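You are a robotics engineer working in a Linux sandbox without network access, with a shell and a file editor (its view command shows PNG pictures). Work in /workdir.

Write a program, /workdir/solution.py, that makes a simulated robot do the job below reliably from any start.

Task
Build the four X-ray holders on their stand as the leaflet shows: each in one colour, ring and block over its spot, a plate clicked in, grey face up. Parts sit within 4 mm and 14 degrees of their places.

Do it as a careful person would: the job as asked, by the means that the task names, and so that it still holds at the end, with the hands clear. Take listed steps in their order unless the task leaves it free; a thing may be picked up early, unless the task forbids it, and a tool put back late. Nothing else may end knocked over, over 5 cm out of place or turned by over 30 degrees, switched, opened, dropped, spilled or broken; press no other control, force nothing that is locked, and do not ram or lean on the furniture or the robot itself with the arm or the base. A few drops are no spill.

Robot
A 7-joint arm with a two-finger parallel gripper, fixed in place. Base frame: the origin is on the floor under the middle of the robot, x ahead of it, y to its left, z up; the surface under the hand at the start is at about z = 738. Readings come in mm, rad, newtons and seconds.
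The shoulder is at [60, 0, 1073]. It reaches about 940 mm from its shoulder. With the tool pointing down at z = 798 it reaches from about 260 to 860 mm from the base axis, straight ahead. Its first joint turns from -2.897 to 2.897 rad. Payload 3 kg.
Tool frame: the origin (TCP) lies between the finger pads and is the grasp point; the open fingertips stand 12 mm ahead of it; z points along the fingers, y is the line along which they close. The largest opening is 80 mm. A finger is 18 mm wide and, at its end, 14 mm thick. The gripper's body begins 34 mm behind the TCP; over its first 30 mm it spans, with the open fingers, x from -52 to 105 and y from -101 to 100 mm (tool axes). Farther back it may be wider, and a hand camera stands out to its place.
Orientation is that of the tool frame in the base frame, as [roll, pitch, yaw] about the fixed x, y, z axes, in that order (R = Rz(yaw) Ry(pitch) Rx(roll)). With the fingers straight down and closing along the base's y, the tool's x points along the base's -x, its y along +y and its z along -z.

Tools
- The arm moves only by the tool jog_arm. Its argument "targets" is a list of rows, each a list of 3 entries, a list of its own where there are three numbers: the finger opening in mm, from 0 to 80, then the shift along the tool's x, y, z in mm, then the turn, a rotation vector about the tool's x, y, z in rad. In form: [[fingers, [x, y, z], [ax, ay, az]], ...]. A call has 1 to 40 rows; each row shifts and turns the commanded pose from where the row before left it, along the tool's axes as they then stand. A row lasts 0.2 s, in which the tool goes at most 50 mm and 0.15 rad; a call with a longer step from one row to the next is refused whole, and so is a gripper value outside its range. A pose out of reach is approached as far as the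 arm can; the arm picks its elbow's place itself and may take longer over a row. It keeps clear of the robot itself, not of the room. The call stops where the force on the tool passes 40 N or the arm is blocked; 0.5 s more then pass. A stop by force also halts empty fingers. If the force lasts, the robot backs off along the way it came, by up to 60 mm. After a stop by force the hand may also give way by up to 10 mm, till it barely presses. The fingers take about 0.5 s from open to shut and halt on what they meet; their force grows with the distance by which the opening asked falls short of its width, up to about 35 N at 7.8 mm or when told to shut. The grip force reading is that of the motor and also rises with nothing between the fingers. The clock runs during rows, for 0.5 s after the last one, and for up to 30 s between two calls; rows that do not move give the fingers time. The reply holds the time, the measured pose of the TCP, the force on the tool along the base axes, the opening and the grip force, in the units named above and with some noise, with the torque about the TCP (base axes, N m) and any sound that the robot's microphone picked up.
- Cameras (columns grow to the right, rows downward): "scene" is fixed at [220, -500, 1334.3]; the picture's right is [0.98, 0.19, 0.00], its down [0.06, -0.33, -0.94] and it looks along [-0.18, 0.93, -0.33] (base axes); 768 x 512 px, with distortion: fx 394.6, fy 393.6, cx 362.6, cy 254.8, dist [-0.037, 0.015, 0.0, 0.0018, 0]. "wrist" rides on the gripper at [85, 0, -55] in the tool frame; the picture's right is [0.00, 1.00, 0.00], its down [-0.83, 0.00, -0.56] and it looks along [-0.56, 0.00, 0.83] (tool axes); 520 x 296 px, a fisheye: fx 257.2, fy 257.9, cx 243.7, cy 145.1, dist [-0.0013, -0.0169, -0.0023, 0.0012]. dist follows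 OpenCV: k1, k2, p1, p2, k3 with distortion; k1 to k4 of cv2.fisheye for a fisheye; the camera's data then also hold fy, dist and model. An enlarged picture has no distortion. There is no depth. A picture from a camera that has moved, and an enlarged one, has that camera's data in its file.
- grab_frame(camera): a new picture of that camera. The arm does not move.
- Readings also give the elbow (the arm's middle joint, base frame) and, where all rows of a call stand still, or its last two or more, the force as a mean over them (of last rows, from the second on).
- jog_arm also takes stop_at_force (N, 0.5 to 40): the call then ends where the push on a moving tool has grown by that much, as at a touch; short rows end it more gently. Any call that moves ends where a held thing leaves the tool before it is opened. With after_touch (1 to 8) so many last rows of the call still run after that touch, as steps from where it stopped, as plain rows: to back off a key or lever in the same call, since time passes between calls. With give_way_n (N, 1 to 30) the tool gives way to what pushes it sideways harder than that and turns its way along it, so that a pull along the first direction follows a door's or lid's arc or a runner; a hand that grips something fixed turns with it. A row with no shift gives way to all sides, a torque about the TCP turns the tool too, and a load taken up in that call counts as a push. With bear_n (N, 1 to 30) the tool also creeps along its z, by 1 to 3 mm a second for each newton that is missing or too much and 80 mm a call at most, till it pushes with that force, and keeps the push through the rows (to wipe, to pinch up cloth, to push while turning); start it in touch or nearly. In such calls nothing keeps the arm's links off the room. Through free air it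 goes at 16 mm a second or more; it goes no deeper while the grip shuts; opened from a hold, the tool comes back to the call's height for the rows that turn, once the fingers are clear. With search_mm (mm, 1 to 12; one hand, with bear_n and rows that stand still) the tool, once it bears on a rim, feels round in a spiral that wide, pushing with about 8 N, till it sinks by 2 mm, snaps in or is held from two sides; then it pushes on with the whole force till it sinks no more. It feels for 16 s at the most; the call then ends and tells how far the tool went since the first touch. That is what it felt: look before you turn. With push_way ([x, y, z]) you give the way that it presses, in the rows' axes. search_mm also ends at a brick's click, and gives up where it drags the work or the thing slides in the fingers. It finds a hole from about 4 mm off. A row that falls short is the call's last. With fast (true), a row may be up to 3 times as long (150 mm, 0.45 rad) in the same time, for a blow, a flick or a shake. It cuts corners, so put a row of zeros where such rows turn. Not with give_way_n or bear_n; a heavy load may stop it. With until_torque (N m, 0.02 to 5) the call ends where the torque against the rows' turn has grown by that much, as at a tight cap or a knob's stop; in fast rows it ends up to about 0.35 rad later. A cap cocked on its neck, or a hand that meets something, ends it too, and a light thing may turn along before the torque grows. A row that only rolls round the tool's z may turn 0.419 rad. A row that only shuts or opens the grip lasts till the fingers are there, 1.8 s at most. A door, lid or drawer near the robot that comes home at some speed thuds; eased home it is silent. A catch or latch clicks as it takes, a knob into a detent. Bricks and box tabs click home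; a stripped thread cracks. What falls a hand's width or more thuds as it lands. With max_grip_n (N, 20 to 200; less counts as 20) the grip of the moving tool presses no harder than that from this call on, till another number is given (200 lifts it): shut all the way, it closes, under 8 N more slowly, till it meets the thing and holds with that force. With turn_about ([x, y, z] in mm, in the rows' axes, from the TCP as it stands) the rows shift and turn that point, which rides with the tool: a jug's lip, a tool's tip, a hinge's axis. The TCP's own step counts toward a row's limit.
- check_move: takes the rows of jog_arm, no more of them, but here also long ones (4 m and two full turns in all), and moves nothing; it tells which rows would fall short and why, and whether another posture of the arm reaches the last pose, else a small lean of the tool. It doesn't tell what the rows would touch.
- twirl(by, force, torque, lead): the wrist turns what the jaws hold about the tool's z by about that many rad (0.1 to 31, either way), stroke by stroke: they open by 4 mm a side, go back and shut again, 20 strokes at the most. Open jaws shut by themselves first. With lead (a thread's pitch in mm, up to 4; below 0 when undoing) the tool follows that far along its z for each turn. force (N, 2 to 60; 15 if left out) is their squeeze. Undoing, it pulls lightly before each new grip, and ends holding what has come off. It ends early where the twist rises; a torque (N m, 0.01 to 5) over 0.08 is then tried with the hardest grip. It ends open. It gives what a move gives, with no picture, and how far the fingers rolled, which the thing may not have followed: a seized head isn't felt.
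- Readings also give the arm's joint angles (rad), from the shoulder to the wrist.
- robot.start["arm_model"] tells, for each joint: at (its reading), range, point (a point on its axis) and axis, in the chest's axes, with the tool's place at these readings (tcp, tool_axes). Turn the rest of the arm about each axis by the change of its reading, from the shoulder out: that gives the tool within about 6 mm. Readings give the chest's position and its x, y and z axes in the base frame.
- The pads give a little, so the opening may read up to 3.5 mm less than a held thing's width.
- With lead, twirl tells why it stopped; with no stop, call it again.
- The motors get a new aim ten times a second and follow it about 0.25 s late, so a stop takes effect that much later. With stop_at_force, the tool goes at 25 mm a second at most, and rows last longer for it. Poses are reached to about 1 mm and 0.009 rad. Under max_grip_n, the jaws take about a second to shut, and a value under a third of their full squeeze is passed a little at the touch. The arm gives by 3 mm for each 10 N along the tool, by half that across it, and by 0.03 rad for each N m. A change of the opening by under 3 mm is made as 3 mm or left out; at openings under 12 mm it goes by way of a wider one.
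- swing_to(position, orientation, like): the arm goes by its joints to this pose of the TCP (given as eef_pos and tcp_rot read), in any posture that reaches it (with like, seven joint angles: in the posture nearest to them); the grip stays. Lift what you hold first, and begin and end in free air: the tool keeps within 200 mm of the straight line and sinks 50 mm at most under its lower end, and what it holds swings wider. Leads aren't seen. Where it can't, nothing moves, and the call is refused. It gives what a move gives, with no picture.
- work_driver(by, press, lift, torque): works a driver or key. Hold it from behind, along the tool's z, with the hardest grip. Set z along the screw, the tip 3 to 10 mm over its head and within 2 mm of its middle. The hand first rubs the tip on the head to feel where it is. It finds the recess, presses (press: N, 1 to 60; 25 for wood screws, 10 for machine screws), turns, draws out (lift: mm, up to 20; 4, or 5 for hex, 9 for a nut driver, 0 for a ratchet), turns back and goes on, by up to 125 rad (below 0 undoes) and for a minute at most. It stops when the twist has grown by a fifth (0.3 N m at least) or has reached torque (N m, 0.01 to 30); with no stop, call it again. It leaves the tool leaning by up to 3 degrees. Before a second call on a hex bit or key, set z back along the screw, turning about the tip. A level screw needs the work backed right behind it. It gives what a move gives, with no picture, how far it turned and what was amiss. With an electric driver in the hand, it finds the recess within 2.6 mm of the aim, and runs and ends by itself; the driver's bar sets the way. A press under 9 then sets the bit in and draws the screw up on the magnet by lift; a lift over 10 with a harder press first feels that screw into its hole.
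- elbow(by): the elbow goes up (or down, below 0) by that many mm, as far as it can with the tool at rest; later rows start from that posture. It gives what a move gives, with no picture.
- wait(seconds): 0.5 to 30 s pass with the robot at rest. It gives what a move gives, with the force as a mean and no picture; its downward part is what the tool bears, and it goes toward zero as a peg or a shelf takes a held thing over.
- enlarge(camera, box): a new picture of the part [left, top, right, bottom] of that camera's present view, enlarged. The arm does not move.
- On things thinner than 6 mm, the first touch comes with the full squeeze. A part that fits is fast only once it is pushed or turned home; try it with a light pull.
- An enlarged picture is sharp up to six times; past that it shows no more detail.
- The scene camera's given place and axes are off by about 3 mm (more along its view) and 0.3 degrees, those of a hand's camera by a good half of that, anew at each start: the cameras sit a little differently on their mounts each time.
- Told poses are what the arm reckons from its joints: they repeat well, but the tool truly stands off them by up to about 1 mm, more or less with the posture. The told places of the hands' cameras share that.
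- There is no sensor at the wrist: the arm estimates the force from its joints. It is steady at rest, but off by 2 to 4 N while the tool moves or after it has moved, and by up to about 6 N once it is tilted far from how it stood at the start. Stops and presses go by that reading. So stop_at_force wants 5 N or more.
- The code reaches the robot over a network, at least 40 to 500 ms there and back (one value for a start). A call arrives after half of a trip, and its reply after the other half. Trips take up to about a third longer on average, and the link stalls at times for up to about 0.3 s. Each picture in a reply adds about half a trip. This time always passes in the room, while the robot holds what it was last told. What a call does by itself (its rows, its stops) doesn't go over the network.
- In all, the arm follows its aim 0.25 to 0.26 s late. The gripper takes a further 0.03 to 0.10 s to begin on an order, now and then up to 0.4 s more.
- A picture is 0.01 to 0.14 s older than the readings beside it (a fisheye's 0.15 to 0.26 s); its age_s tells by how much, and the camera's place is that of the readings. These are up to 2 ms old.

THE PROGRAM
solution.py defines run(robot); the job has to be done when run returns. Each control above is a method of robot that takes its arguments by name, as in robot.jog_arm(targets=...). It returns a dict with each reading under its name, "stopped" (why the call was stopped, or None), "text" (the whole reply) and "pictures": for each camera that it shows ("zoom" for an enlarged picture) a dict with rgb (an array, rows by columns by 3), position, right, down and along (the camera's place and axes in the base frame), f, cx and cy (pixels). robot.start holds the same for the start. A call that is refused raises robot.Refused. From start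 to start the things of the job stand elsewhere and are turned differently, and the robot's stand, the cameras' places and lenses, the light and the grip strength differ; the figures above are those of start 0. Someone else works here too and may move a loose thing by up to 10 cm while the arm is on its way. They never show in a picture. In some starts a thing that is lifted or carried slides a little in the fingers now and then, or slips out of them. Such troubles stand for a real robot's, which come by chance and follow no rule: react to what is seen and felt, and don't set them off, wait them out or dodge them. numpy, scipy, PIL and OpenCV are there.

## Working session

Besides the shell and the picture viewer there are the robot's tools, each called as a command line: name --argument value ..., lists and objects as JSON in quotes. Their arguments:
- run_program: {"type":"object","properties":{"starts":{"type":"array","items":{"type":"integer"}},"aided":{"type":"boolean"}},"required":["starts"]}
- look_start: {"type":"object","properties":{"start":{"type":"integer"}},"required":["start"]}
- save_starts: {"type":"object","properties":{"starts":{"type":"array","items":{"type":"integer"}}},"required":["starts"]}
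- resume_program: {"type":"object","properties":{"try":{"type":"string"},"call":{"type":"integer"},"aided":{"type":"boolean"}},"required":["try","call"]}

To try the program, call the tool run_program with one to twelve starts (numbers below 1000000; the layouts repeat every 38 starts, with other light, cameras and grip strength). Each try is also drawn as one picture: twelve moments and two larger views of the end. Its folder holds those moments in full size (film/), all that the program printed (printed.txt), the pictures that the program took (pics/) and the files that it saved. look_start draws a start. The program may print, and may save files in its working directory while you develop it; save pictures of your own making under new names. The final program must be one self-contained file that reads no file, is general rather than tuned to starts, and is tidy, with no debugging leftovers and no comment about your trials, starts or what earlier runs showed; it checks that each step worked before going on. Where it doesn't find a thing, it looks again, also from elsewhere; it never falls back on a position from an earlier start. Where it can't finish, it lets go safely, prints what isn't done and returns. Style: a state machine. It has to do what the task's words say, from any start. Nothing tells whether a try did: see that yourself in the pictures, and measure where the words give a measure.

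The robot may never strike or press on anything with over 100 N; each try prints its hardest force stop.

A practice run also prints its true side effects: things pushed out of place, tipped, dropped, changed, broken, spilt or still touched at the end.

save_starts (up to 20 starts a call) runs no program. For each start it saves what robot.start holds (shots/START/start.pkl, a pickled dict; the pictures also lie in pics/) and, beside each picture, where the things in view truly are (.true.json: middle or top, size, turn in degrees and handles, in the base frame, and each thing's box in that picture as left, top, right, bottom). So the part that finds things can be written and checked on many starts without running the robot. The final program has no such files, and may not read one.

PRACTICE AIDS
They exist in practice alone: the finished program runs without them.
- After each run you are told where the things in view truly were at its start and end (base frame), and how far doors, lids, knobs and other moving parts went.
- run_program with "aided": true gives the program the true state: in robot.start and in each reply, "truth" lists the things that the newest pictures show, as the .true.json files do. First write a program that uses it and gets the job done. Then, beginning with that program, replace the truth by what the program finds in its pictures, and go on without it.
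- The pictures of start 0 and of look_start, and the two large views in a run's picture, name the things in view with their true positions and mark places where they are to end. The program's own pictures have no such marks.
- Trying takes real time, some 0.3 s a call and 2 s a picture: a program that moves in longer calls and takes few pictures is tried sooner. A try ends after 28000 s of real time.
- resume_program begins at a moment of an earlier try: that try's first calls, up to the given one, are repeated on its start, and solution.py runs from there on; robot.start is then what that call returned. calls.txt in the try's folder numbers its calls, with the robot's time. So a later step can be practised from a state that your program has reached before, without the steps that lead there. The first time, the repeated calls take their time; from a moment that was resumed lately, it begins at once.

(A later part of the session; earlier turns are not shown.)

```bash
cd /workdir && cat src/50_plan.py
```

```text
# ---------------------------------------------------------------- planning the moves

FINGER_SKIN = np.vstack([FINGER.corners, skin(FINGER.pieces, 6)])
PALM_SKIN = np.vstack([PALM.corners, skin(PALM.pieces, 16)])
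NO_LOAD = np.zeros((0, 3))
STANDOFF, FAR_OUT, STRETCHED_ELBOW = 45.0, 875, 0.65
TRAVEL_HEIGHTS = range(0, 391, 30)
JOINT_LEVERS = (700, 600, 600, 400, 250, 250, 120)
SQUARE = np.eye(4)
SKEWS = [about(PAD_MIDDLE * Z, turn(place(turn(Z * rad(side)), X * rad(degrees))))
         for degrees in (12, 22, 30, 38) for side in (45, 135, 225, 315, 0, 180)]
DRAGGING_TIPS = [(turn(-Y * rad(lean)) @ POINTING_DOWN @ shift(-9, 0, -12), 0) for lean in (12, 40)] + [
    (turn(Z * rad(swerve)) @ turn(-Y * rad(46)) @ turn(X * np.pi) @ shift(9, -50 * np.sign(swerve), -12), 80)
    for swerve in (-28, 45)]
Pick = namedtuple("Pick", "cost grasp pose skew opening way_in way_out")
Tumble = namedtuple("Tumble", "cost down landing drop")
Stroke = namedtuple("Stroke", "first last opening way_in way_out")


def up(pose, height):
    return shift(z=height) @ pose


def tilt(tool):
    return angle(tool[..., :3, 2], -Z)


def finger_points(opening):
    points = FINGER_SKIN + Y * opening / 2
    return np.vstack([points, points * [1, -1, 1]])


def straddle(width, points):
    """For a grip of that width taken askew: its middle and its width along the tool's y, by the part's points."""
    x, y, z = points.T
    within = np.abs(y) < width / 2 + 14
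    swept, pinched = y[within & (np.abs(x) < 11) & (z < 14)], y[within & (np.abs(x) < 8) & (np.abs(z - 2) < 8)]
    if not len(pinched) or np.ptp(pinched) < 0.8 * width:
        return None
    return (swept.min() + swept.max()) / 2, np.ptp(swept)


class Room:
    """The free space among the fixed things, the known parts and the places where missing ones may be."""

    def __init__(self, hand, parts):
        self.hand = hand
        known = [(part.kind, part.pose) for part in parts if part.pose is not None]
        feared = [(part.kind, pose) for part in parts if part.pose is None and part.base.done for pose in part.haunts()]
        points = np.vstack([FIXED_POINTS] + [place(pose, kind.coarse) for kind, pose in known + feared])
        self.points = points[points[:, 2] > ground(points) + 0.7]
        self.bodies = [(FIXTURES, np.eye(4))] + [(kind.solid, pose) for kind, pose in known]
        self.tree = cKDTree(self.points)
        self.roofs = cKDTree(np.vstack([NO_LOAD] + [place(part.pose, part.kind.coarse) for part in parts
                                                    if part.done and part.kind in (RING, BLOCK)]))

    def around(self, points):
        """The points' distance from the nearest thing."""
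        return self.tree.query(points, distance_upper_bound=90)[0].min(initial=90)

    def admits(self, kind, pose, depth):
        """Whether a part at that pose would reach no deeper than that into the ground or another thing."""
        points = place(pose, kind.coarse)
        outside_holes = points[HOLES.query(points[:, :2])[0] > 5]
        return (points[:, 2] > ground(points, -depth) - depth).all() and all(
            shape.distance(place(inv(at), outside_holes)).min() > -depth for shape, at in self.bodies)

    def bears(self, kind, pose, error):
        """Whether a part can rest at a pose that is measured with that error: on something, but not in it."""
        points = place(pose, kind.coarse)
        gap = min(self.around(points), (points[:, 2] - ground(points, error)).min())
        return gap < 2 * error and self.admits(kind, pose, error)

    def settled(self, kind, pose):
        """A measured pose kept out of the ground, and set exactly on it if the part lies free there."""
        points, down = place(pose, kind.coarse), -pose[2, :3]
        rest, floor = kind.landings[(kind.landings @ down).argmax()], ground(points)
        on_floor = np.ptp(floor) == 0 and (points[:, 2] - floor).min() < 3
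        free = on_floor and self.around(points) > 3 and angle(down, rest) < 8
        if free:
            pose = pose @ about(kind.looks[0][0].middle, tip_onto(rest, down))
            points = place(pose, kind.coarse)
        depth = (ground(points, -3) - points[:, 2]).max()
        return up(pose, depth if free else max(depth, 0))

    def for_hand(self, tool, opening, load=NO_LOAD):
        """The clearance of the hand and its load. Fingertips may brush the ground; the palm keeps off."""
        near = place(inv(tool), self.points)
        near = near[((near > [-80, -130, -300]) & (near < [140, 130, 40])).all(1)]
        fingers, palm, load = (place(tool, points) for points in (finger_points(opening), PALM_SKIN, load))
        return min(finger_room(near[np.abs(near[:, 0]) < 40], opening), PALM.distance(near).min(initial=99) - 3,
                   (fingers[:, 2] - ground(fingers, 1)).min() + 1.8, (palm[:, 2] - ground(palm, 8)).min() - 3,
                   WALL_X - np.abs(palm[:, 0]).max(), self.around(load), (load[:, 2] - ground(load)).min(initial=99))

    def for_arm(self, joints):
        """The clearance of the forearm in each posture. Its balls lie along the wrist's hinge and along itself."""
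        _, places, axes = forward(joints)
        balls = place(inv(self.hand.frame), places[:, [4]] + FOREARM_BALLS @ axes[:, [5, 4]])
        gaps = [self.tree.query(balls, distance_upper_bound=90)[0], balls[..., 2] - ground(balls, FOREARM_RADIUS),
                WALL_X - np.abs(balls[..., 0])]
        return np.min(gaps, (0, 2)) - FOREARM_RADIUS

    def reaches(self, poses):
        """The postures for tool poses, and which of them are in easy reach and keep the forearm clear."""
        joints, easy = self.hand.reaches(poses)
        easy[easy] = self.for_arm(joints[easy]) > 10
        return joints, easy

    def open_above(self, tool, opening, margin):
        """Whether the hand can come straight down to a pose with that clearance."""
        return all(self.for_hand(up(tool, height), opening) > margin for height in range(0, 141, 20))

    def open_between(self, first, last, load):
        """Whether arm and hand keep clear while the joints turn evenly from one posture to another."""
        joints = np.linspace(first, last, 2 + int(norm((last - first) * JOINT_LEVERS) / 12))
        way = inv(self.hand.frame) @ forward(joints)[0]
        return self.for_arm(joints).min() > 15 and all(self.for_hand(pose, self.hand.width, load) > 15 for pose in way)

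    def ladder(self, pose):
        """The pose raised to each height of travel, or till the arm is nearly stretched; each with its posture."""
        poses = np.array([up(pose, max(0, height - pose[2, 3])) for height in TRAVEL_HEIGHTS])
        joints = self.hand.reaches(poses)[0]
        rungs = np.minimum(np.arange(len(poses)), np.cumprod(joints[1:, 3] > STRETCHED_ELBOW).sum())
        return zip(poses[rungs], joints[rungs])

    def travel(self, goal, opening, load=NO_LOAD):
        """Takes the hand up, across and down to a pose, by the lowest way that is clear, or else by the highest."""
        hand = self.hand
        for height, (start, first), (end, last) in zip(TRAVEL_HEIGHTS, self.ladder(hand.aim), self.ladder(goal)):
            if start[2, 3] > hand.aim[2, 3]:
                if height < TRAVEL_HEIGHTS[-1] and not self.open_between(first, last, load):
                    continue
                hand.go(start)
            if self.open_between(hand.joints, last, load):
                break
        hand.swing(end, last)
        hand.opening = opening
        if self.open_above(goal, opening, 8):
            hand.go(goal, rest=3)
        else:
            hand.go(goal, 50, rest=3, stop_at_force=12)

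    def viewpoint(self, point, heading, slope, distance, hiders):
        """The clear tool pose that best sees the point from about that heading and slope off the vertical (degrees)."""
        options = sorted(itertools.product(range(-120, 121, 20), (0, -12, 12, -24, 24), (0, 50, 100, 180)),
                         key=lambda option: abs(option[0]) + abs(option[1]) + option[2] / 3)
        poses = []
        for swerve, dip, farther in options:
            pose = turn(Z * rad(heading + swerve)) @ turn(Y * rad(CAMERA_SLOPE - slope - dip)) @ POINTING_DOWN
            poses.append(shift(*(point - place(pose @ MOUNT, Z * (distance + farther)))) @ pose)
        blind = None
        for pose, easy in zip(poses, self.reaches(poses)[1]):
            if easy and self.open_above(pose, 80, 20):
                if not hidden(hiders, place(pose, MOUNT[:3, 3]), point[None]).any():
                    return pose
                blind = pose if blind is None else blind
        return self.hand.aim if blind is None else blind

    def picks(self, kind, lying, grasps, margin, skew=SQUARE):
        """Yields the ways in which the hand can take a part that lies at that pose, the likeliest first."""
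        options = [(grasp, lying @ symmetry) for symmetry in kind.symmetries for grasp in grasps]
        tools = np.array([pose @ grasp.tool for grasp, pose in options]).reshape(-1, 4, 4) @ skew
        upright = np.nonzero(tilt(tools) < 75)[0]
        if not len(upright):
            return
        joints, easy = self.reaches(tools[upright])
        easy &= self.reaches(up(tools[upright] @ shift(z=-STANDOFF), 130))[1]
        costs = [options[k][0].cost + 0.1 * tilt(tools[k]) + abs(q[6] + 0.8) + 30 * max(0, 0.35 - q[5])
                 + 4 * (k >= len(grasps)) for k, q in zip(upright, joints)]
        for cost, k in sorted(zip(np.array(costs)[easy], upright[easy])):
            (grasp, pose), tool = options[k], tools[k]
            span = (0, grasp.width) if skew is SQUARE else straddle(grasp.width, place(inv(tool) @ pose, kind.fine))
            if span is None:
                continue
            tool, width = tool @ shift(y=span[0]), span[1]
            openings, shut = [], self.for_hand(tool, grasp.width + 2)
            for gap in (14, 9, 5):
                opening, room = min(width + gap, 80), shut
                for back in (0, 6, 14, 24, 35):
                    room = min(room, self.for_hand(tool @ shift(z=-back), opening)) if room > margin else room
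                if room > margin:
                    openings.append((cost + 2 * max(0, 4 - room) + 0.6 * (14 - gap), opening))
            if openings:
                cost, opening = min(openings)
                ways = self.ways(tool, opening, place(pose, kind.coarse))
                if ways:
                    yield Pick(cost, grasp, pose, skew @ shift(y=span[0]), opening, *ways)

    def ways(self, tool, opening, load):
        """The shifts from a pose to where the hand comes from, and to where it can rise with its load; or None."""
        def is_free(way):
            shifts = np.vstack([np.linspace(0.1 * way, way, 15), np.linspace(way, way + 150 * Z, 40)])
            passed = [shift(*s) @ tool for s in shifts[4:15:3]]
            return (self.open_above(shift(*way) @ tool, opening, 4)
                    and all(self.for_hand(pose, opening) > 0 for pose in passed)
                    and np.isinf(self.roofs.query(load + shifts[:, None], distance_upper_bound=1.2)[0]).all()
                    and self.for_arm(self.hand.reaches(passed)[0]).min() > 10)

        for back in np.outer((-STANDOFF, -2 * STANDOFF), tool[:3, 2]):
            if is_free(back):
                return back, 35 * Z if is_free(35 * Z) else back
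        return None

    def mounting(self, part, grasps):
        """Those of the grasps by which the hand can bring the part into its seat."""
        tools = part.seat() @ np.array([grasp.tool for grasp in grasps])
        low, high = up(tools, part.kind.release), up(tools, part.kind.lead + 22)
        easy = self.reaches(low)[1] & self.reaches(high)[1]
        base = place(part.base.pose, part.base.kind.fine)
        return [grasp for grasp, tool, ok in zip(grasps, low, easy) if ok and self.open_above(tool, grasp.width + 10, 1)
                and finger_room(place(inv(tool), base), grasp.width + 4) > 0.5]

    def lay_down_pose(self, kind, grasp, finals):
        """A pose for the held part over a clear place of the mat, from which it can be taken better."""
        tool, tumble = grasp.tool, best_tumble(kind, grasp)
        held = tip_onto(tumble.down, -Z) @ shift(*-kind.solid.middle)
        landed = tip_onto(held[:3, :3] @ tumble.landing, -Z) @ held
        held, landed = (up(pose, drop - place(pose, kind.solid.corners)[:, 2].min())
                        for pose, drop in ((held, tumble.drop), (landed, 0)))
        better = finals if is_easy(kind, tumble) else [other for other, after in tumbles(kind) if is_easy(kind, after)]
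        spots = [np.array([x, y, 0.0]) for x in range(-290, 291, 20) for y in range(-230, 0, 20)]
        spots = sorted((spot for spot in spots if ground(spot, 45) == 0), key=lambda spot: (
            0.03 * norm(spot - self.hand.pose[:3, 3]) + 0.08 * norm(spot - self.hand.shoulder())
            - min(self.around([spot + 10 * Z]), kind.solid.radius + 20)))
        for spot in spots[:12] + spots[12:60:6]:
            places = [shift(*spot) @ turn(Z * yaw) for yaw in rad(np.arange(0, 360, 20))]
            places.sort(key=lambda at: angle((at @ landed)[:3, :3] @ kind.back, self.hand.outward(spot)))
            for at, easy in zip(places, self.reaches(np.array(places) @ held @ tool)[1]):
                points = place(at @ held, kind.coarse)
                if not easy or ground(points, -3).any() or ground(points, 10).any() or self.around(points) < 10:
                    continue
                if all(self.open_above(at @ held @ tool @ shift(z=-back), grasp.width + 10, 1.2)
                       for back in (0, 20, STANDOFF)) and any(self.picks(kind, at @ landed, better, 1.5)):
                    return at @ held
        return None

    def shove(self, kind, pose, shunned):
        """A level stroke of the fingers that moves a part into the open and to none of the shunned places."""
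        points, middle = place(pose, kind.coarse), place(pose, kind.weight_at)
        wishes = []
        for heading, length in itertools.product(rad(np.arange(0, 360, 15)), (12, 25, 45, 70)):
            way = turn(Z * heading)[:3, 0]
            end = middle + way * length
            if end[1] > min(-280, middle[1]) and all(norm((end - other)[:2]) > 8 for other in shunned) and all(
                    self.admits(kind, shift(*way * s) @ pose, 2) for s in range(5, length + 1, 4)):
                astray = norm(end[:2] - np.clip(end[:2], (-280, -230), (280, -180)))
                room = min(self.around(points + way * length), 22)
                wishes.append((0.5 * astray + 0.1 * length - room, heading, length))
        wishes.sort()
        pushes = self.pushes(points, middle, wishes[:30])
        drags = (self.drag(kind, pose, place(turn(Z * heading), X * length), *tips)
                 for tips in DRAGGING_TIPS for _, heading, length in wishes[:8])
        strokes = itertools.chain(drags, pushes) if kind is PLATE else itertools.chain(pushes, drags)
        return next(filter(None, strokes), None)

    def pushes(self, points, middle, wishes):
        """Yields pushes of the shut fingers, or None where one isn't clear. A wish is a cost, heading and length."""
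        axes = [(lean / 5 + abs(np.sin(yaw)), turn(Z * yaw) @ turn(-Y * rad(lean)) @ POINTING_DOWN)
                for yaw in rad(np.arange(0, 360, 15)) for lean in (0, 25, 45, 60, 70)]
        pairs = sorted(itertools.product(wishes, axes), key=lambda pair: pair[0][0] + pair[1][0])
        tools = [shift(*middle) @ turn(Z * heading) @ tool @ shift(z=-8) for (_, heading, _), (_, tool) in pairs]
        for k in np.nonzero(self.reaches(tools)[1])[0] if tools else []:
            _, heading, length = pairs[k][0]
            way, tool = turn(Z * heading)[:3, 0], up(tools[k], -place(tools[k], finger_points(0))[:, 2].min())
            for height in np.arange(max(points[:, 2].min(), ground(middle)) + 0.8, points[:, 2].max() - 1.5, 3)[:6]:
                yield self.stroke(up(tool, height), way, length, points)

    def stroke(self, tool, way, length, points):
        """A clear stroke through a pose that moves the points by that length."""
        def at(distance):
            return shift(*way * distance) @ tool

        if self.for_hand(at(length - 40), 0) < -10:
            return None
        touch = next((s for s in range(-80, 10, 2) if finger_room(place(inv(at(s)), points), 0) < 1), None)
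        if touch is None or not all(self.for_hand(at(s), 0) > 1.5 for s in np.linspace(touch + length, touch - 5, 12)):
            return None
        first, last = at(touch - 5), at(touch + length)
        ways = [self.ways(end, 0, NO_LOAD) for end in (first, last)]
        if all(ways) and self.reaches([first, last])[1].all() and all(
                finger_room(place(inv(first), points - s), 0) > 1 for s in np.linspace(0, 2 * ways[0][1], 12)):
            return Stroke(first, last, 0, ways[0][1], ways[1][1])
        return None

    def drag(self, kind, pose, way, tips, opening):
        """A stroke of a fingertip that bears lightly on a plate's middle, or low and far out on a part that may tip."""
        points, spots = place(pose, kind.fine), place(pose, kind.coarse)
        outward = self.hand.outward(points.mean(0))
        spots = spots[np.argsort(norm(spots - pose[:3, 3], axis=1) if kind is PLATE else spots @ (Z - 0.5 * outward))]
        tools = np.array([shift(*spot) for spot in spots]) @ tip_onto(X, outward) @ tips
        for tool in tools[self.reaches(tools)[1] & self.reaches(shift(*way) @ tools)[1]]:
            passed = [shift(*way * s - 2.5 * Z) @ tool for s in np.linspace(0, 1, 10)]
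            if finger_room(place(inv(tool), points), opening) > -0.3 and all(
                    self.for_hand(at, opening) > 1.5 and self.open_above(up(at, 10), opening, 4) for at in passed):
                return Stroke(passed[0], passed[-1], opening, 25 * Z, 35 * Z)
        return None


def best_tumble(kind, grasp):
    """How to let go of a part that is held like that, so that it settles as near to upright as it can."""
    level = np.nonzero(kind.downs @ grasp.tool[:3, 2] > 0.3)[0]
    downs, landings, finger = kind.downs[level], kind.landings[level], FINGER.corners + Y * (grasp.width / 2 + 5)
    hand = [place(grasp.tool, points) for points in (np.vstack([finger, finger * [1, -1, 1]]), PALM.corners)]
    body, fingers, palm = ((downs @ points.T).max(1) for points in [kind.solid.corners] + hand)
    drops = np.maximum(0, np.maximum(fingers, palm + 6) - body)
    left = np.min([3 * angle(landings, bottom) + 110 * k for k, bottom in enumerate(kind.bottoms)], 0)
    doubts = np.exp(-kind.margins[level] / (10 + np.minimum(drops, 10)))
    costs = (left + 0.7 * angle(downs, landings) + 400 * doubts + drops * (1.5 + drops / 20)
             + 100 * np.abs((downs - landings) @ grasp.tool[:3, 1]) + 0.3 * angle(downs, grasp.tool[:3, 2]))
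    k = costs.argmin()
    return Tumble(costs[k], downs[k], landings[k], drops[k])


@functools.cache
def tumbles(kind):
    """All grasps of a kind as ways to lay it down, each with its best tumble."""
    pairs = [(grasp, best_tumble(kind, grasp)) for grasp in kind.grasps]
    return [(grasp._replace(cost=2 * grasp.cost + tumble.cost, final=False), tumble) for grasp, tumble in pairs]


def is_easy(kind, tumble):
    """Whether the part will then lie so that it can be taken and mounted."""
    return angle(tumble.landing, kind.bottoms[0]) < 25
```

```bash
cd /workdir && cat src/60_job.py
```

```text
# ---------------------------------------------------------------- the job

State = enum.Enum("State", "FIND_STAND CALIBRATE SURVEY SEARCH CHOOSE LOCATE PLAN SHOVE GRASP LAY_DOWN CARRY ALIGN "
                           "INSERT VERIFY PRESS RECOVER INSPECT PARK DONE")
MOST_TRIES, MOST_SETBACKS = 20, 80
LIGHT_PUSH, FIRM_PUSH = 10, 29
IN_HAND = (1.5, 1.2, 8, 0.015, 0.15, 0.03)
PROBES = [(0, 0), (0, 0), (0, 1), (0, -1), (1, 0), (-1, 0)]
STAND_VIEWS = [(0, 155, 0, 35, 380), (-78, 85, -75, 55, 220), (78, 85, -75, 55, 220), (78, 85, 0, 12, 220),
               (-78, 85, 0, 12, 220), (-78, 85, 75, 55, 220), (78, 85, 75, 55, 220)]
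SURVEY_VIEWS = [(-250, -120, 0), (250, -120, 0), (0, -150, 0)]
SEARCH_VIEWS = [(0, -20, 0), (-150, -200, 0), (200, -200, 0), (0, -20, 70), (0, -20, -70), (330, 40, 0), (420, -200, 0),
                (-400, -150, 0), (-200, 40, 0)]


class Job:
    """The state machine. Each state is a method that returns the next state or raises Setback."""

    def __init__(self, robot):
        self.hand = Hand(robot)
        self.parts, self.grasps = [], []
        self.part = self.pick = self.held = None
        self.setbacks = self.probes = 0

    def run(self):
        state = State.FIND_STAND
        while state is not State.DONE:
            try:
                state = getattr(self, state.name.lower())()
            except Setback as setback:
                print(f"{state.name}, {self.part or 'the stand'}: {setback}")
                self.setbacks += 1
                state = State.DONE if state in (State.RECOVER, State.PARK) else State.RECOVER
        missing = [str(part) for part in self.parts if not part.done] if self.parts else ["all, as no stand was found"]
        print("Not done: " + "; ".join(missing) if missing else "All four holders are built.")

    # ---- looking

    def room(self, *without):
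        return Room(self.hand, [part for part in self.parts if part not in without])

    def holder_of(self, part):
        """The part, and what is already mounted of its holder."""
        return [other for other in self.parts if other.colour == part.colour and (other.done or other is part)]

    def mask(self, pictures, *without):
        """Notes what may hide things in the pictures: the fingers, and all known parts but those given."""
        for picture in pictures:
            picture.hiders = picture.fingers + self.room(*without).bodies
        return pictures

    def photo(self, points, *without):
        return self.mask([self.hand.photo(points)], *without)[0]

    def look(self, point, size, swerve, slope, distance, *without):
        """A picture of what lies within size of a point, taken from swerve degrees beside the robot's side."""
        outward, room = self.hand.outward(point), self.room()
        heading = np.degrees(np.arctan2(outward[1], outward[0])) + swerve
        room.travel(room.viewpoint(point, heading, slope, distance, self.room(*without).bodies), 80)
        return self.photo(point + size * sphere(30), *without)

    def overview(self, x, y, swerve):
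        return self.look(np.array([x, y, 30.0]), 200, swerve, 22, 380)

    def missing(self):
        return [part for kind in STEPS for part in self.parts
                if part.kind is kind and part.pose is None and part.tries < MOST_TRIES]

    def find(self, part, pictures, error, enough):
        """The best fit of a loose part that lies where it can, to within that error."""
        def is_possible(found):
            if found.share <= POSSIBLE or part.kind is PLATE and is_bare_rest(pictures, found):
                return False
            return part.is_stored(found.pose) or room.bears(part.kind, found.pose, error)

        room, known = self.room(part), [] if part.pose is None else [fit_loose(pictures, part, part.pose)]
        return best_of(filter(is_possible, itertools.chain(known, finds(pictures, part))), enough)

    def measure(self, part, swerve):
        """Finds a loose part at or near its known place, from several sides; tells whether it is there."""
        kind = part.kind
        for _ in range(2):
            middle, views = part.middle(), [(-25, 28), (25, 28)]
            if kind is ARM:
                views = views + [(0, 0)] if kind.has_fallen(part.pose) else [(-25, 48), (25, 48)]
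            pictures = [self.look(middle, kind.solid.radius + 22, swerve + side, slope, 220, part)
                        for side, slope in views]
            found = self.find(part, pictures[::-1], 3, 0.9)
            part.pose = self.room(part).settled(kind, found.pose) if found.share > LIKELY else None
            if part.pose is None or norm(part.middle() - middle) < 25:
                break
        return part.pose is not None

    def take_note(self, pictures, swerve):
        """Finds the missing parts that the pictures show; those that are not plainly in store get a closer look."""
        unsure = []
        for part in self.missing():
            found = self.find(part, self.mask(pictures), 8, 1 if part.kind is PLATE and part.tries else 0.8)
            part.pose = found.pose
            if found.pose is not None and (found.share < 0.75 or not part.is_stored(found.pose)):
                unsure.append(part)
        for part in sorted(unsure, key=lambda part: part.middle()[0]):
            self.measure(part, swerve)

    def measure_held(self, *also):
        """Measures how the part lies in the fingers, where it may have slid; returns the picture if it shows."""
        hand, part = self.hand, self.part
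        self.check_hold()
        corners = place(hand.pose @ self.held, part.kind.solid.corners)
        picture = self.photo(np.vstack([corners + 8 * way for way in sphere(12)] + [corners - 20 * Z, *also]), part)
        pads = picture.tool @ shift(z=PAD_MIDDLE)
        plumb = pads @ turn(Y * np.arctan2(pads[2, 0], pads[2, 2]))
        slips = sorted(itertools.product(range(-72, 73, 6), range(0, 25, 6)), key=lambda slip: abs(slip[0]) + slip[1])
        poses = [up(pads @ turn(Y * rad(swing)) @ shift(z=-PAD_MIDDLE) @ self.held, -slide) for swing, slide in slips]
        found = best_of((fit([picture], part.looks(pose), pose, IN_HAND, (5,) + NARROW, plumb) for pose in poses), SURE)
        if found.share < LIKELY:
            return None
        self.held = inv(picture.tool) @ found.pose
        return picture

    def measure_holder(self, part):
        """Looks at the part's holder from two sides and notes which of its parts sit in their seats."""
        socket, *mounted = self.holder_of(part)
        for sides, slope in (((-30, 30), 52), ((55, -55), 40)):
            point = place(socket.pose, [0, -15, 95])
            pictures = [self.look(point, 75, side, slope, 205, socket, *mounted) for side in sides]
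            for other in mounted:
                other.pose = other.seat() if other.base.pose is not None else None
            ringed = any(fit_seated(self.mask(pictures, other), other).share > 0.8
                         for other in mounted if other.kind is RING)
            for other in mounted:
                implied = other.kind is ARM and ringed
                other.done = other.base.done and self.is_seated(other, self.mask(pictures, other), implied)
            if all(other.done for other in mounted):
                break

    @staticmethod
    def is_seated(part, pictures, implied):
        """Measures a part at or over its seat. A seated ring hides its arm, but implies that this is seated too."""
        found = fit_seated(pictures, part)
        if found.share < 0.75 and not implied:
            higher = [up(part.seat(), height) for height in np.arange(0, part.kind.lead + 5, 7)]
            found = max([found] + [fit_loose(pictures, part, pose) for pose in higher], key=merit)
        part.pose = found.pose if found.share > LIKELY or implied else None
        return part.pose is not None and part.is_home()

    def is_holding(self):
        return self.hand.width > 0.6

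    def check_hold(self):
        if not (self.is_holding() and -3 < self.hand.width - self.pick.grasp.width < 2):
            raise Setback("it does not lie in the fingers as it should")

    def let_go(self, way, gap=10):
        """Opens the fingers by that gap and draws them off by that shift."""
        hand = self.hand
        if self.held is not None:
            self.part.pose, self.held = hand.pose @ self.held, None
        hand.grip(min(hand.width + gap, 80))
        hand.move(shift(*way) @ hand.aim, 100)

    # ---- the states

    def find_stand(self):
        hand, self.parts = self.hand, []
        hand.work_in(np.eye(4))
        picture = hand.photo()
        coloured = np.argwhere(sum(picture.likeness(colour) for colour in ("teal", "purple", "green")) > 0.6)
        toward = hand.pose[:3, 3]
        if len(coloured) > 50:
            toward = np.median(picture.at_height(coloured[:, ::-1], SURFACE_Z), 0)
        for heading in np.arctan2(toward[1], toward[0]) + rad([0, -25, 25, -50, 50, -75, 75]):
            pose = turn(Z * heading) @ shift(520, 0, SURFACE_Z + 310) @ POINTING_DOWN
            hand.swing(pose, hand.reaches(pose)[0][0])
            guess = guess_stand(hand.photo(), SURFACE_Z + 25)
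            if guess:
                hand.work_in(guess[0])
                self.parts = [part for x, colour in zip(SOCKETS_X, guess[1]) for part in holder(colour, shift(x))]
                return State.CALIBRATE
        return State.DONE

    def calibrate(self):
        """Measures both ends of the stand from three sides, and with it the camera's true place on the hand."""
        hand, sockets = self.hand, [part for part in self.parts if part.kind is STATION]
        looks = [(shape, socket.colour) for shape, socket in zip(STATIONS, sockets)]

        def pictures(views):
            return [self.look(np.array([x, -28, 30.0]), *view, *sockets) for x, *view in views]

        def adopt(found):
            if found.share < POSSIBLE:
                raise Setback("it is not where it seemed to be")
            hand.work_in(hand.frame @ found.pose)

        adopt(fit(pictures(STAND_VIEWS[:1]), looks, np.eye(4), (20, 20, 20, 0.001, 0.001, 0.1), WIDEST, np.eye(4)))
        stand, mount = fit_mount(pictures(STAND_VIEWS), looks)
        adopt(stand)
        hand.mount = mount
        return State.SURVEY

    def survey(self):
        """Notes where all loose parts lie, so that the hand keeps clear of them. Any of them may have moved."""
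        pictures = [self.overview(*view) for view in SURVEY_VIEWS]
        for part in self.parts:
            if not part.done and part.pose is not None:
                part.pose = None if is_gone(fit_again(self.mask(pictures, part), part, part.pose)) else part.pose
        self.take_note(pictures, 0)
        return State.SEARCH if self.missing() else State.CHOOSE

    def search(self):
        """Looks from other places for the parts that are still missing."""
        for x, y, swerve in SEARCH_VIEWS:
            swerve += (0, 20, -20)[self.setbacks % 3]
            self.take_note([self.overview(x, y, swerve + side) for side in (-25, 25)], swerve)
            if not self.missing():
                return State.CHOOSE
        for self.part in self.missing():
            self.part.tries += 7
        raise Setback("it is nowhere to be seen")

    def choose(self):
        """The next part in the leaflet's order. A lost one comes first; one that gave trouble waits its turn."""
        def rank(part):
            return (-1, 0) if part.pose is None else (part.tries // 6, part.middle()[1])

        for kind in STEPS:
            ready = [part for before, part in zip(self.parts, self.parts[1:]) if part.kind is kind and before.done
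                     and not part.done and self.holder_of(part)[-1] is part and part.tries < MOST_TRIES]
            if ready:
                self.part = min(ready, key=rank)
                self.part.tries += 1
                return State.LOCATE
        return State.INSPECT

    def locate(self):
        part = self.part
        if part.pose is None or not self.measure(part, (0, 0, 45, -45)[part.tries % 4]):
            return State.SURVEY
        return State.VERIFY if part.is_in_line() and (part.is_home() or part.presses < 2) else State.PLAN

    def plan(self):
        """Chooses a grip that can mount the part, or else one that can lay it down better.

        A part that lies too far out for a square grip is taken askew: it turns square as the fingers shut.
        """
        part, kind, room = self.part, self.part.kind, self.room(self.part)
        if part.misses >= 3:
            return State.SHOVE
        self.grasps = self.room(*self.holder_of(part)).mounting(part, [grasp for grasp in kind.grasps if grasp.final])

        def to_lay_down(margin, skew):
            picks = room.picks(kind, part.pose, [grasp for grasp, _ in tumbles(kind)], margin, skew)
            return (pick for pick in itertools.islice(picks, 16)
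                    if room.lay_down_pose(kind, pick.grasp, self.grasps) is not None)

        def choices():
            for margin in (1.2, 0.3):
                picks = room.picks(kind, part.pose, self.grasps, margin)
                yield from sorted(itertools.islice(picks, 12), key=lambda pick: pick.cost)
                yield from to_lay_down(margin, SQUARE)
            if norm(part.middle() - self.hand.shoulder()) > FAR_OUT:
                for skew in SKEWS:
                    yield from to_lay_down(1.2, skew)

        self.pick = next(choices(), None)
        return State.GRASP if self.pick else State.SHOVE

    def shove(self):
        """Pushes a part that can't be gripped where it lies gently into the open, each time to a new place."""
        hand, part = self.hand, self.part
        part.misses = 0
        part.shunned.append(place(part.pose, part.kind.weight_at))
        stroke = self.room(part).shove(part.kind, part.pose, part.shunned)
        if not stroke:
            part.tries += 2
            raise Setback("there is no room to grip it or to push it free")
        part.shunned.append(part.shunned[-1] + (stroke.last - stroke.first)[:3, 3])
        self.room().travel(shift(*stroke.way_in) @ stroke.first, stroke.opening)
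        hand.approach(stroke.first)
        hand.move(up(stroke.last, hand.aim[2, 3] - stroke.first[2, 3]), 20, rest=1, stop_at_force=7)
        hand.go(shift(*stroke.way_out) @ between(hand.aim, stroke.first, 0.1), 60)
        return State.CHOOSE

    def grasp(self):
        hand, part, pick = self.hand, self.part, self.pick
        part.misses += 1
        tool = pick.grasp.tool @ pick.skew
        self.room().travel(shift(*pick.way_in) @ pick.pose @ tool, pick.opening)
        picture = self.photo(part.middle() + (part.kind.solid.radius + 5) * sphere(30), part)
        found = fit_again([picture], part, pick.pose)
        if is_gone(found) or apart(found.pose, pick.pose, tool[:3, 3])[0] > 4:
            raise Setback("it has moved")
        hand.approach(found.pose @ tool)
        hand.grip(0, max_grip_n=20 if part.kind is PLATE else 200)
        self.check_hold()
        self.held, part.misses, part.presses = pick.skew @ inv(hand.pose) @ found.pose, 0, 0
        hand.go(shift(*pick.way_out) @ hand.aim, 50)
        return State.CARRY if pick.grasp.final else State.LAY_DOWN

    def lay_down(self):
        part, room = self.part, self.room(self.part)
        self.measure_held()
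        pose = room.lay_down_pose(part.kind, self.pick.grasp._replace(tool=inv(self.held)), self.grasps)
        if pose is None:
            raise Setback("there is no room to lay it down")
        room.travel(up(pose @ inv(self.held), 25), 0, place(self.held, part.kind.coarse))
        self.check_hold()
        if self.hand.sink(20, 6, 25):
            self.hand.sink(4.5, 6, 6)
        self.let_go(-STANDOFF * self.hand.aim[:3, 2])
        if self.pick.grasp.final and part.kind is not ARM:
            self.measure_holder(part.base)
        return State.CHOOSE

    def carry(self):
        part = self.part
        self.check_hold()
        over = up(part.seat() @ inv(self.held), part.kind.lead + 22)
        self.room(part).travel(over, 0, place(self.held, part.kind.coarse))
        self.probes = 0
        return State.ALIGN

    def align(self):
        """Brings the part right over its seat, by the way in which it is seen to lie in the fingers."""
        hand, part, kind = self.hand, self.part, self.part.kind
        for _ in range(5):
            picture = self.measure_held(place(up(part.seat(), kind.lead - 15), kind.solid.corners * 1.3))
            grasp = self.pick.grasp._replace(tool=inv(self.held))
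            if picture is None or not self.room(*self.holder_of(part)).mounting(part, [grasp]):
                break
            part.pose = hand.pose @ self.held
            base = fit_again(self.mask([picture], part.base), part.base, part.base.pose)
            if base.share < 0.2 and base.length > 30:
                break
            part.base.pose = base.pose if base.share > SURE else part.base.pose
            over = shift(*np.multiply(PROBES[self.probes], kind.funnel), kind.lead + 8) @ part.seat() @ inv(self.held)
            length, degrees = apart(hand.pose, over)
            if length < 3 and degrees < 1.5:
                hand.creep(up(over, -6), self.held[:3, 3])
                return State.INSERT
            hand.go(over, 60, rest=2)
        return State.LAY_DOWN

    def insert(self):
        """Lowers the part into its seat; where it catches, it is aligned anew and tried a little aside."""
        hand, part, kind = self.hand, self.part, self.part.kind
        start, end = hand.aim, up(part.seat() @ inv(self.held), kind.release)[2, 3]
        idle, hand.clicked = hand.push, False

        def is_home():
            return hand.clicked or hand.pose[2, 3] < end - 2 if kind is PLATE else hand.pose[2, 3] < end + 2

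        hand.sink(hand.pose[2, 3] - end + 1.5, 7, 20)
        entered = kind is PLATE or hand.pose[2, 3] < start[2, 3] - 6
        if is_home() or hand.bear_down(idle + (FIRM_PUSH if entered else LIGHT_PUSH), is_home):
            part.latched |= hand.clicked
            if kind is PLATE:
                self.let_go(11 * Z, 4)  # the fingertips leave the block's side lugs before they open wide
            self.let_go(30 * Z)
            return State.VERIFY
        hand.go(up(start, 8), 50)
        self.probes += 1
        return State.ALIGN if self.probes < len(PROBES) else State.LAY_DOWN

    def verify(self):
        part = self.part
        self.measure_holder(part)
        part.done &= part.latched
        if not part.done and part.base.done and part.pose is not None and part.is_in_line() and part.presses < 2:
            return State.PRESS
        return State.CHOOSE

    def press(self):
        """Presses a part that stands proud of its seat home with the fingertips."""
        hand, part = self.hand, self.part
        tool, opening = part.kind.push
        part.presses += 1
        end = part.seat() @ tool
        height = part.pose[2, 3] - part.seat()[2, 3] + 8
        self.room().travel(up(end, part.kind.lead + 20), opening)
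        idle, hand.clicked = hand.push, False
        hand.sink(part.kind.lead + 20 - height, 7, 25)
        hand.sink(height, 7, 15)
        hand.bear_down(idle + FIRM_PUSH + 2.5 * part.presses,
                       lambda: hand.clicked or part.kind is not PLATE and hand.pose[2, 3] < end[2, 3] + 1)
        hand.go(up(end, part.kind.lead + 20), 100)
        part.latched |= hand.clicked or part.presses > 1
        return State.VERIFY

    def recover(self):
        """Frees the hand after a setback. A part that it still holds is laid down, not dropped."""
        hand, part, going_on = self.hand, self.part, self.setbacks < MOST_SETBACKS
        if self.held is not None and not self.is_holding():
            part.pose = self.held = None
        elif self.held is not None and going_on and part.tries < MOST_TRIES + 2:
            part.tries += 1
            hand.move(up(hand.aim, 30), 100)
            self.pick = self.pick._replace(grasp=self.pick.grasp._replace(width=hand.width))
            return State.LAY_DOWN
        elif self.held is not None:
            hand.sink(hand.pose[2, 3] - BENCH_Z, 6, 25)
        self.let_go(-30 * hand.aim[:3, 2])
        if not going_on:
            return State.PARK
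        return State.FIND_STAND if hand.mount is MOUNT else State.CHOOSE

    def inspect(self):
        """A last look at each holder, as later work may have disturbed it."""
        done = [part for part in self.parts if part.done]
        for self.part in done:
            if self.part.kind is ARM:
                self.measure_holder(self.part)
        return State.PARK if all(part.done for part in done) else State.CHOOSE

    def park(self):
        self.hand.move(up(self.hand.aim, max(0, 280 - self.hand.aim[2, 3])))
        return State.DONE


def run(robot):
    Job(robot).run()
```

resume_program --try "050_start152" --call 939 --aided true

```text
start 152: the program ran to its end; ended at 2716 s after 584 calls; force stops 0; side effects: none; picture: runs/054_start152/film.png
truly, at the start (base frame, mm): teal collared arm middle [525.0, 470.0, 820.0], turned -45.0 degrees; teal aiming ring middle [789.0, 370.0, 766.0], turned -45.0 degrees; teal holder block middle [669.0, 149.0, 759.0], turned -69.0 degrees; orange collared arm middle [473.0, 417.0, 820.0], turned -45.0 degrees; orange aiming ring middle [461.0, 748.0, 766.0], turned -38.0 degrees; orange holder block middle [689.0, 277.0, 764.0], turned 27.0 degrees; purple collared arm middle [479.0, 516.0, 820.0], turned -45.0 degrees; purple aiming ring middle [884.0, 251.0, 763.0], turned -177.0 degrees; purple holder block middle [347.0, 537.0, 764.0], turned -41.0 degrees; green collared arm middle [427.0, 463.0, 820.0], turned -45.0 degrees; green aiming ring middle [438.0, 629.0, 766.0], turned 81.0 degrees; green holder block middle [300.0, 607.0, 764.0], turned -87.0 degrees; sleeved plate middle [589.0, 407.0, 768.0], turned -45.0 degrees; sleeved plate middle [533.0, 350.0, 768.0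], turned -45.0 degrees; sleeved plate middle [643.0, 354.0, 768.0], turned -45.0 degrees; sleeved plate middle [586.0, 297.0, 768.0], turned -45.0 degrees
truly, at the end (base frame, mm): teal aiming ring middle [550.0, 590.0, 832.0], turned -45.0 degrees; teal holder block middle [552.0, 591.0, 892.0], turned -45.0 degrees; orange collared arm middle [627.0, 557.0, 834.0], turned -45.0 degrees; orange aiming ring middle [605.0, 535.0, 832.0], turned -45.0 degrees; orange holder block middle [606.0, 537.0, 892.0], turned -45.0 degrees; purple collared arm middle [682.0, 502.0, 834.0], turned -45.0 degrees; purple aiming ring middle [661.0, 480.0, 832.0], turned -45.0 degrees; purple holder block middle [662.0, 482.0, 892.0], turned -45.0 degrees; green collared arm middle [738.0, 447.0, 834.0], turned -45.0 degrees; green aiming ring middle [716.0, 425.0, 832.0], turned -45.0 degrees; green holder block middle [718.0, 426.0, 892.0], turned -45.0 degrees; sleeved plate middle [656.0, 475.0, 908.0], turned -45.0 degrees; sleeved plate middle [545.0, 585.0, 908.0], turned 135.0 degrees; sleeved plate middle [711.0, 416.0, 773.0], turned 156.0 degrees; sleeved plate middle [600.0, 530.0, 908.0], turned -45.0 degrees; holder stand middle [635.0, 510.0, 782.0], turned -45.0 degrees
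SHOVE, the green holder's plate: there is no room to grip it or to push it free
SHOVE, the green holder's plate: there is no room to grip it or to push it free
SHOVE, the green holder's plate: there is no room to grip it or to push it free
SHOVE, the green holder's plate: there is no room to grip it or to push it free
SHOVE, the green holder's plate: there is no room to grip it or to push it free
SHOVE, the green holder's plate: there is no room to grip it or to push it free
SHOVE, the green holder's plate: there is no room to grip it or to push it free
Not done: the green holder's plate
```

```bash
cd /workdir && grep -n "" runs/054_start152/detail.txt | cut -c1-220 | head -120
```

```text
1:LOCATE the teal holder's plate calls 940-946 t1579 cpu 0.9
2:    fit light plate pics [2, 1] x2 share 0.03 n154 [-72.16 -81.77 -58.21] r[ -5.4 -42.   73.6]
3:    fit light plate pics [2] x10 share 0.00 n0 [-72.79 -81.43 -57.71] r[79.8 16.4 90.4]
4:    fit dark plate pics [2] x14 share 1.00 n199 [ -84.31 -111.9     1.16] r[174.2 -44.8   2.8]
5:    fit dark plate pics [2, 1] x1 share 0.99 n382 [ -84.34 -111.47    0.8 ] r[173.4 -44.2   1.8]
6:    TRUTH [ -84.  -112.4    0.9] tilt 180 mine [ -84.3 -111.5    1.3]
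7:PLAN the teal holder's plate calls 946-946 t1579 cpu 4.3
8:    #951 jog_arm t1597.1 at [ -82.  -134.8   16.7] F[ 0.6 -3.   2.7] w0.0 stopped in row 8: the force on the tool changed by as much as was asked; the commanded pose now lies on the row's line, as far along as the tool
9:SHOVE the teal holder's plate calls 946-952 t1598 cpu 0.7
10:LOCATE the teal holder's plate calls 952-960 t1609 cpu 1.3
11:    fit dark plate pics [4, 3] x2 share 0.99 n348 [ -84.01 -136.45    0.67] r[-174.    46.1   -3.2]
12:    fit dark plate pics [4] x9 share 1.00 n149 [ -84.16 -136.7     0.54] r[-173.2   46.7   -3.2]
13:    fit light plate pics [4] x12 share 0.88 n50 [-105.66 -121.63  -58.5 ] r[-10.1 -23.1  81.9]
14:    fit light plate pics [4, 3] x2 share 0.76 n58 [-198.92 -121.09  -58.78] r[ -7.2 -16.1  84. ]
15:    TRUTH [ -84.1 -136.5    0.9] tilt 180 mine [ -84.  -136.5    2. ]
16:PLAN the teal holder's plate calls 960-960 t1609 cpu 3.5
17:    #965 jog_arm t1627.3 at [ -81.3 -146.    16.6] F[-0.5 -2.3  3.7] w0.0 stopped in row 6: the force on the tool changed by as much as was asked; the commanded pose now lies on the row's line, as far along as the too
18:SHOVE the teal holder's plate calls 960-966 t1629 cpu 0.7
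19:LOCATE the teal holder's plate calls 966-973 t1639 cpu 1.4
20:    fit dark plate pics [6, 5] x3 share 0.93 n408 [ -80.71 -150.38    0.52] r[175.1 -37.2   0.7]
21:    fit light plate pics [6] x16 share 0.78 n97 [-115.81 -134.67   14.05] r[-24.3  65.6 -61.9]
22:    fit light plate pics [6, 5] x3 share 0.78 n90 [-115.89 -134.54   13.9 ] r[-24.3  65.9 -61.7]
23:    fit dark plate pics [6] x5 share 0.88 n208 [ -82.53 -152.79    8.66] r[167.9 -33.6  -3.2]
24:    TRUTH [ -81.3 -150.6    0.9] tilt 180 mine [ -80.7 -150.4    1.4]
25:PLAN the teal holder's plate calls 973-973 t1639 cpu 2.1
26:    pick cost 600.6 opening 42 tilt 1 pad [ 0. 20. -8.] dir [ 0. -0.  1.] tumble True skew [0. 0. 0.]
27:GRASP the teal holder's plate calls 973-980 t1656 cpu 0.1
28:    fit dark plate pics [7] x1 share 0.97 n208 [ -80.7  -150.5     1.21] r[174.8 -36.9   0.6]
29:LAY_DOWN the teal holder's plate calls 980-989 t1674 cpu 0.9
30:    fit dark plate pics [8] x1 share 0.99 n151 [ -80.37 -150.15   35.13] r[175.3 -37.5   0.5]
31:LOCATE the teal holder's plate calls 989-995 t1686 cpu 0.3
32:    fit dark plate pics [10, 9] x1 share 0.90 n416 [-169.87 -228.41    0.14] r[-31.1 176.5  -1. ]
33:    TRUTH [-169.9 -228.9    0.9] tilt 180 mine [-169.9 -228.4    1.3]
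34:PLAN the teal holder's plate calls 995-995 t1686 cpu 0.9
35:    pick cost 463.5 opening 47 tilt 30 pad [  0.    2.9 -10.9] dir [0.   0.5  0.87] tumble True skew [0. 0. 0.]
36:GRASP the teal holder's plate calls 995-1002 t1701 cpu 0.2
37:    fit dark plate pics [11] x1 share 0.94 n208 [-169.56 -228.75    0.8 ] r[-31.1 177.2  -0.2]
38:LAY_DOWN the teal holder's plate calls 1002-1011 t1718 cpu 0.4
39:    fit dark plate pics [12] x1 share 0.99 n155 [-169.52 -227.97   35.78] r[-31.3 177.2  -0.4]
40:LOCATE the teal holder's plate calls 1011-1024 t1737 cpu 1.6
41:    fit light plate pics [14, 13] x2 share 1.00 n289 [-152.19 -243.5     1.47] r[  -0.1   -0.1 -122.6]
42:    fit light plate pics [13] x16 share 1.00 n154 [-152.14 -243.44    1.24] r[  -0.     0.1 -122.6]
43:    fit light plate pics [16, 15] x1 share 1.00 n308 [-152.13 -243.46    1.09] r[  -0.1    0.1 -122.6]
44:    TRUTH [-152.2 -243.8    0.9] tilt 0 mine [-152.1 -243.5    1.5]
45:PLAN the teal holder's plate calls 1024-1024 t1737 cpu 0.3
46:    pick cost 28.5 opening 38 tilt 0 pad [0.  0.  7.5] dir [ 0.  0. -1.] tumble False skew [0. 0. 0.]
47:GRASP the teal holder's plate calls 1024-1031 t1751 cpu 0.2
48:    fit light plate pics [17] x1 share 1.00 n154 [-152.21 -243.2     1.45] r[-0.1 -0.  57.4]
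49:CARRY the teal holder's plate calls 1031-1034 t1757 cpu 0.2
50:ALIGN the teal holder's plate calls 1034-1041 t1764 cpu 0.2
51:    fit light plate pics [18] x1 share 1.00 n154 [-116.24  -37.94  176.94] r[2.2 0.3 0.1]
52:    fit teal block pics [18] x1 share 1.00 n146 [-117.25   -0.82  116.58] r[ 2.2  0.  -0. ]
53:    fit light plate pics [19] x1 share 1.00 n154 [-117.3   -38.52  162.66] r[2.3 0.3 0. ]
54:    fit teal block pics [19] x1 share 1.00 n82 [-117.47   -0.67  116.53] r[ 2.2 -0.  -0. ]
55:    held vs grasp [ 0.4   0.39 -1.02] r[ 0.1 -0.2  0.1] seat [-117.5   -37.99  149.7 ] r[ 2.2 -0.  -0. ] now [-117.17  -38.86  156.9 ] r[2.3 0.3 0. ]
56:    TRUTH [-117.8  -38.8  155.9] tilt 2 mine [-117.2  -38.9  156.9]
57:    #1042 jog_arm t1765.6 at [-117.4  -39.   161.8] F[ 1.4 -3.7  4. ] w32.0  
58:    #1043 jog_arm t1766.8 at [-118.   -39.   161.9] F[-0.7 -2.7  9.1] w32.0  
59:    #1044 jog_arm t1768.0 at [-118.   -38.5  161.8] F[-0.5 -4.2 11.4] w32.0  
60:    #1045 jog_arm t1769.2 at [-118.   -38.7  161.1] F[-0.4 -5.2 14.5] w32.0  
61:    #1046 jog_arm t1770.3 at [-118.   -38.3  160.1] F[-1.2 -8.3 16. ] w32.0  
62:    #1047 jog_arm t1771.5 at [-118.   -38.   158.5] F[-1.6 -8.  18.1] w32.0  
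63:    #1048 jog_arm t1772.7 at [-117.3  -38.9  158.5] F[-0.4 -1.8  1. ] w32.0  
64:    #1049 jog_arm t1774.3 at [-117.2  -39.   158.5] F[-0.6 -2.1  0.5] w36.0  
65:    #1050 jog_arm t1775.3 at [-117.2  -39.4  169.1] F[-0.9 -2.3 -0.1] w36.0  
66:    #1051 jog_arm t1777.1 at [-117.2  -39.4  169.3] F[-0.9 -2.3  0.1] w46.0  
67:    #1052 jog_arm t1778.2 at [-117.2  -39.3  199.6] F[-1.1 -3.  -0.8] w46.0  
68:INSERT the teal holder's plate calls 1041-1052 t1778 cpu 0.0
69:VERIFY the teal holder's plate calls 1052-1064 t1797 cpu 1.1
70:    fit teal ring pics [20, 21] x2 share 0.97 n414 [-117.     -0.36   66.73] r[ 2.5  0.1 -0. ]
71:    fit teal arm pics [20, 21] x1 share 0.91 n105 [-117.1    -0.23   14.  ] r[0.3 0.  0. ]
72:    fit teal block pics [20, 21] x1 share 0.98 n235 [-117.17   -1.1   116.74] r[2.  0.2 0.2]
73:    fit light plate pics [20, 21] x1 share 1.00 n308 [-116.73  -38.72  151.47] r[ 2.2  0.2 -0.2]
74:    fit teal ring pics [22, 23] x2 share 0.97 n376 [-117.03   -0.26   66.69] r[ 2.9 -0.  -0.1]
75:    fit teal arm pics [22, 23] x1 share 0.93 n91 [-117.08   -0.28   14.  ] r[0.4 0.  0. ]
76:    fit teal block pics [22, 23] x1 share 0.95 n289 [-117.08   -1.04  116.73] r[2.2 0.  0. ]
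77:    fit light plate pics [22, 23] x1 share 1.00 n308 [-116.9   -38.6   151.32] r[ 2.2  0.1 -0.3]
78:    TRUTH [-117.8  -38.8  150.9] tilt 2 mine [-116.9  -38.6  151.3]
79:    #1065 swing_to t1800.2 at [-117.   -39.2  188.1] F[-0.9 -1.3  1.3] w80.0  
80:    #1066 jog_arm t1804.2 at [-117.   -39.1  188.3] F[-0.9 -1.2  1.3] w0.0  
81:    #1067 jog_arm t1806.1 at [-117.   -39.   172.6] F[-1.3 -2.3  1.5] w0.0  
82:    #1068 jog_arm t1807.8 at [-117.1  -39.2  164.3] F[-0.  -3.5  1.5] w0.0  
83:    #1069 jog_arm t1809.0 at [-117.3  -38.7  163.4] F[-0.5 -3.6  4.2] w0.0  
84:    #1070 jog_arm t1810.2 at [-117.1  -38.6  164.3] F[-0. -4. 10.] w0.0  
85:    #1071 jog_arm t1811.4 at [-116.9  -38.8  164.2] F[-0.  -4.7 11.9] w0.0  
86:    #1072 jog_arm t1812.6 at [-117.5  -38.8  164.1] F[-1.4 -7.3 17.6] w0.0  
87:    #1073 jog_arm t1813.9 at [-117.4  -38.6  164.1] F[-1.3 -8.3 20.8] w0.0  
88:    #1074 jog_arm t1815.1 at [-117.5  -38.1  160.3] F[-0.2 -7.6 21.3] w0.0  ['heard: snap']
89:    #1075 jog_arm t1816.3 at [-116.8  -39.   162.3] F[-0.9 -3.1  5.1] w0.0  
90:    #1076 jog_arm t1817.5 at [-117.   -39.8  187.6] F[-2.3 -2.5 -0.4] w0.0  
91:PRESS the teal holder's plate calls 1064-1076 t1818 cpu 0.1
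92:VERIFY the teal holder's plate calls 1076-1082 t1826 cpu 0.5
93:    fit teal ring pics [24, 25] x2 share 0.96 n414 [-116.89   -0.26   66.66] r[ 2.5  0.4 -0. ]
94:    fit teal arm pics [24, 25] x1 share 0.94 n106 [-117.07   -0.22   14.  ] r[0.3 0.1 0. ]
95:    fit teal block pics [24, 25] x1 share 0.99 n237 [-116.76   -1.1   116.71] r[2.1 0.3 0. ]
96:    fit light plate pics [24, 25] x1 share 1.00 n308 [-116.49  -38.28  150.22] r[ 2.2  0.2 -0.1]
97:    TRUTH [-117.   -38.1  149.9] tilt 2 mine [-116.5  -38.3  150.2]
98:INSPECT the green holder's plate calls 1082-1119 t1891 cpu 4.3
99:    fit teal ring pics [26, 27] x2 share 0.96 n414 [-117.05   -0.21   66.74] r[ 2.7  0.4 -0. ]
100:    fit teal arm pics [26, 27] x1 share 0.87 n104 [-117.14   -0.2    14.  ] r[0.3 0.  0. ]
101:    fit teal block pics [26, 27] x1 share 0.93 n235 [-116.93   -1.17  116.7 ] r[2.1 0.4 0.1]
102:    fit light plate pics [26, 27] x1 share 1.00 n308 [-116.53  -38.34  150.06] r[ 2.1  0.1 -0.1]
103:    fit orange ring pics [28, 29] x2 share 0.97 n414 [-38.99   0.01  66.57] r[ 2.5 -0.2  0.1]
104:    fit orange arm pics [28, 29] x1 share 0.93 n106 [-39.32  -0.29  13.96] r[0.1 0.1 0.1]
105:    fit orange block pics [28, 29] x1 share 1.00 n232 [-39.33  -0.72 116.63] r[ 2.1 -0.1  0.1]
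106:    fit light plate pics [28, 29] x1 share 1.00 n308 [-39.25 -37.99 150.14] r[ 2.2 -0.1 -0.1]
107:    fit purple ring pics [30, 31] x2 share 0.95 n415 [38.82  0.13 66.64] r[ 2.6  0.2 -0.1]
108:    fit purple arm pics [30, 31] x2 share 0.83 n106 [38.82 -0.13 14.01] r[ 0.1 -0.   0. ]
109:    fit purple block pics [30, 31] x6 share 0.08 n251 [ 34.63  -2.94 116.  ] r[-3.6 -0.9  5.2]
110:    fit purple ring pics [32, 33] x2 share 0.91 n362 [38.97  0.14 66.71] r[ 2.6  0.1 -0.1]
111:    fit purple arm pics [32, 33] x2 share 0.79 n62 [39.45 -0.18 14.15] r[0. 0. 0.]
112:    fit purple block pics [32, 33] x6 share 0.04 n271 [ 38.04  -0.26 116.36] r[ 0.4 -0.2 -0.9]
113:    fit green ring pics [34, 35] x2 share 0.96 n412 [117.22   0.09  66.7 ] r[ 2.5  0.3 -0. ]
114:    fit green arm pics [34, 35] x1 share 0.94 n106 [117.    -0.17  13.93] r[ 0.2  0.1 -0. ]
115:    fit green block pics [34, 35] x6 share 0.08 n239 [115.37  -0.89 115.29] r[-1.6  1.9  3.8]
116:    fit green ring pics [36, 37] x2 share 0.99 n363 [117.3    0.16  66.68] r[3.  0.4 0.2]
117:    fit green arm pics [36, 37] x1 share 0.87 n66 [117.01  -0.19  13.94] r[ 0.1  0.  -0. ]
118:    fit green block pics [36, 37] x6 share 0.01 n283 [117.    -0.28 116.85] r[ 0.1  0.  -0. ]
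119:LOCATE the purple holder's block calls 1119-1119 t1891 cpu 0.0
120:    TRUTH [  -3.4 -115.5   17.9] tilt 180 mine None
```

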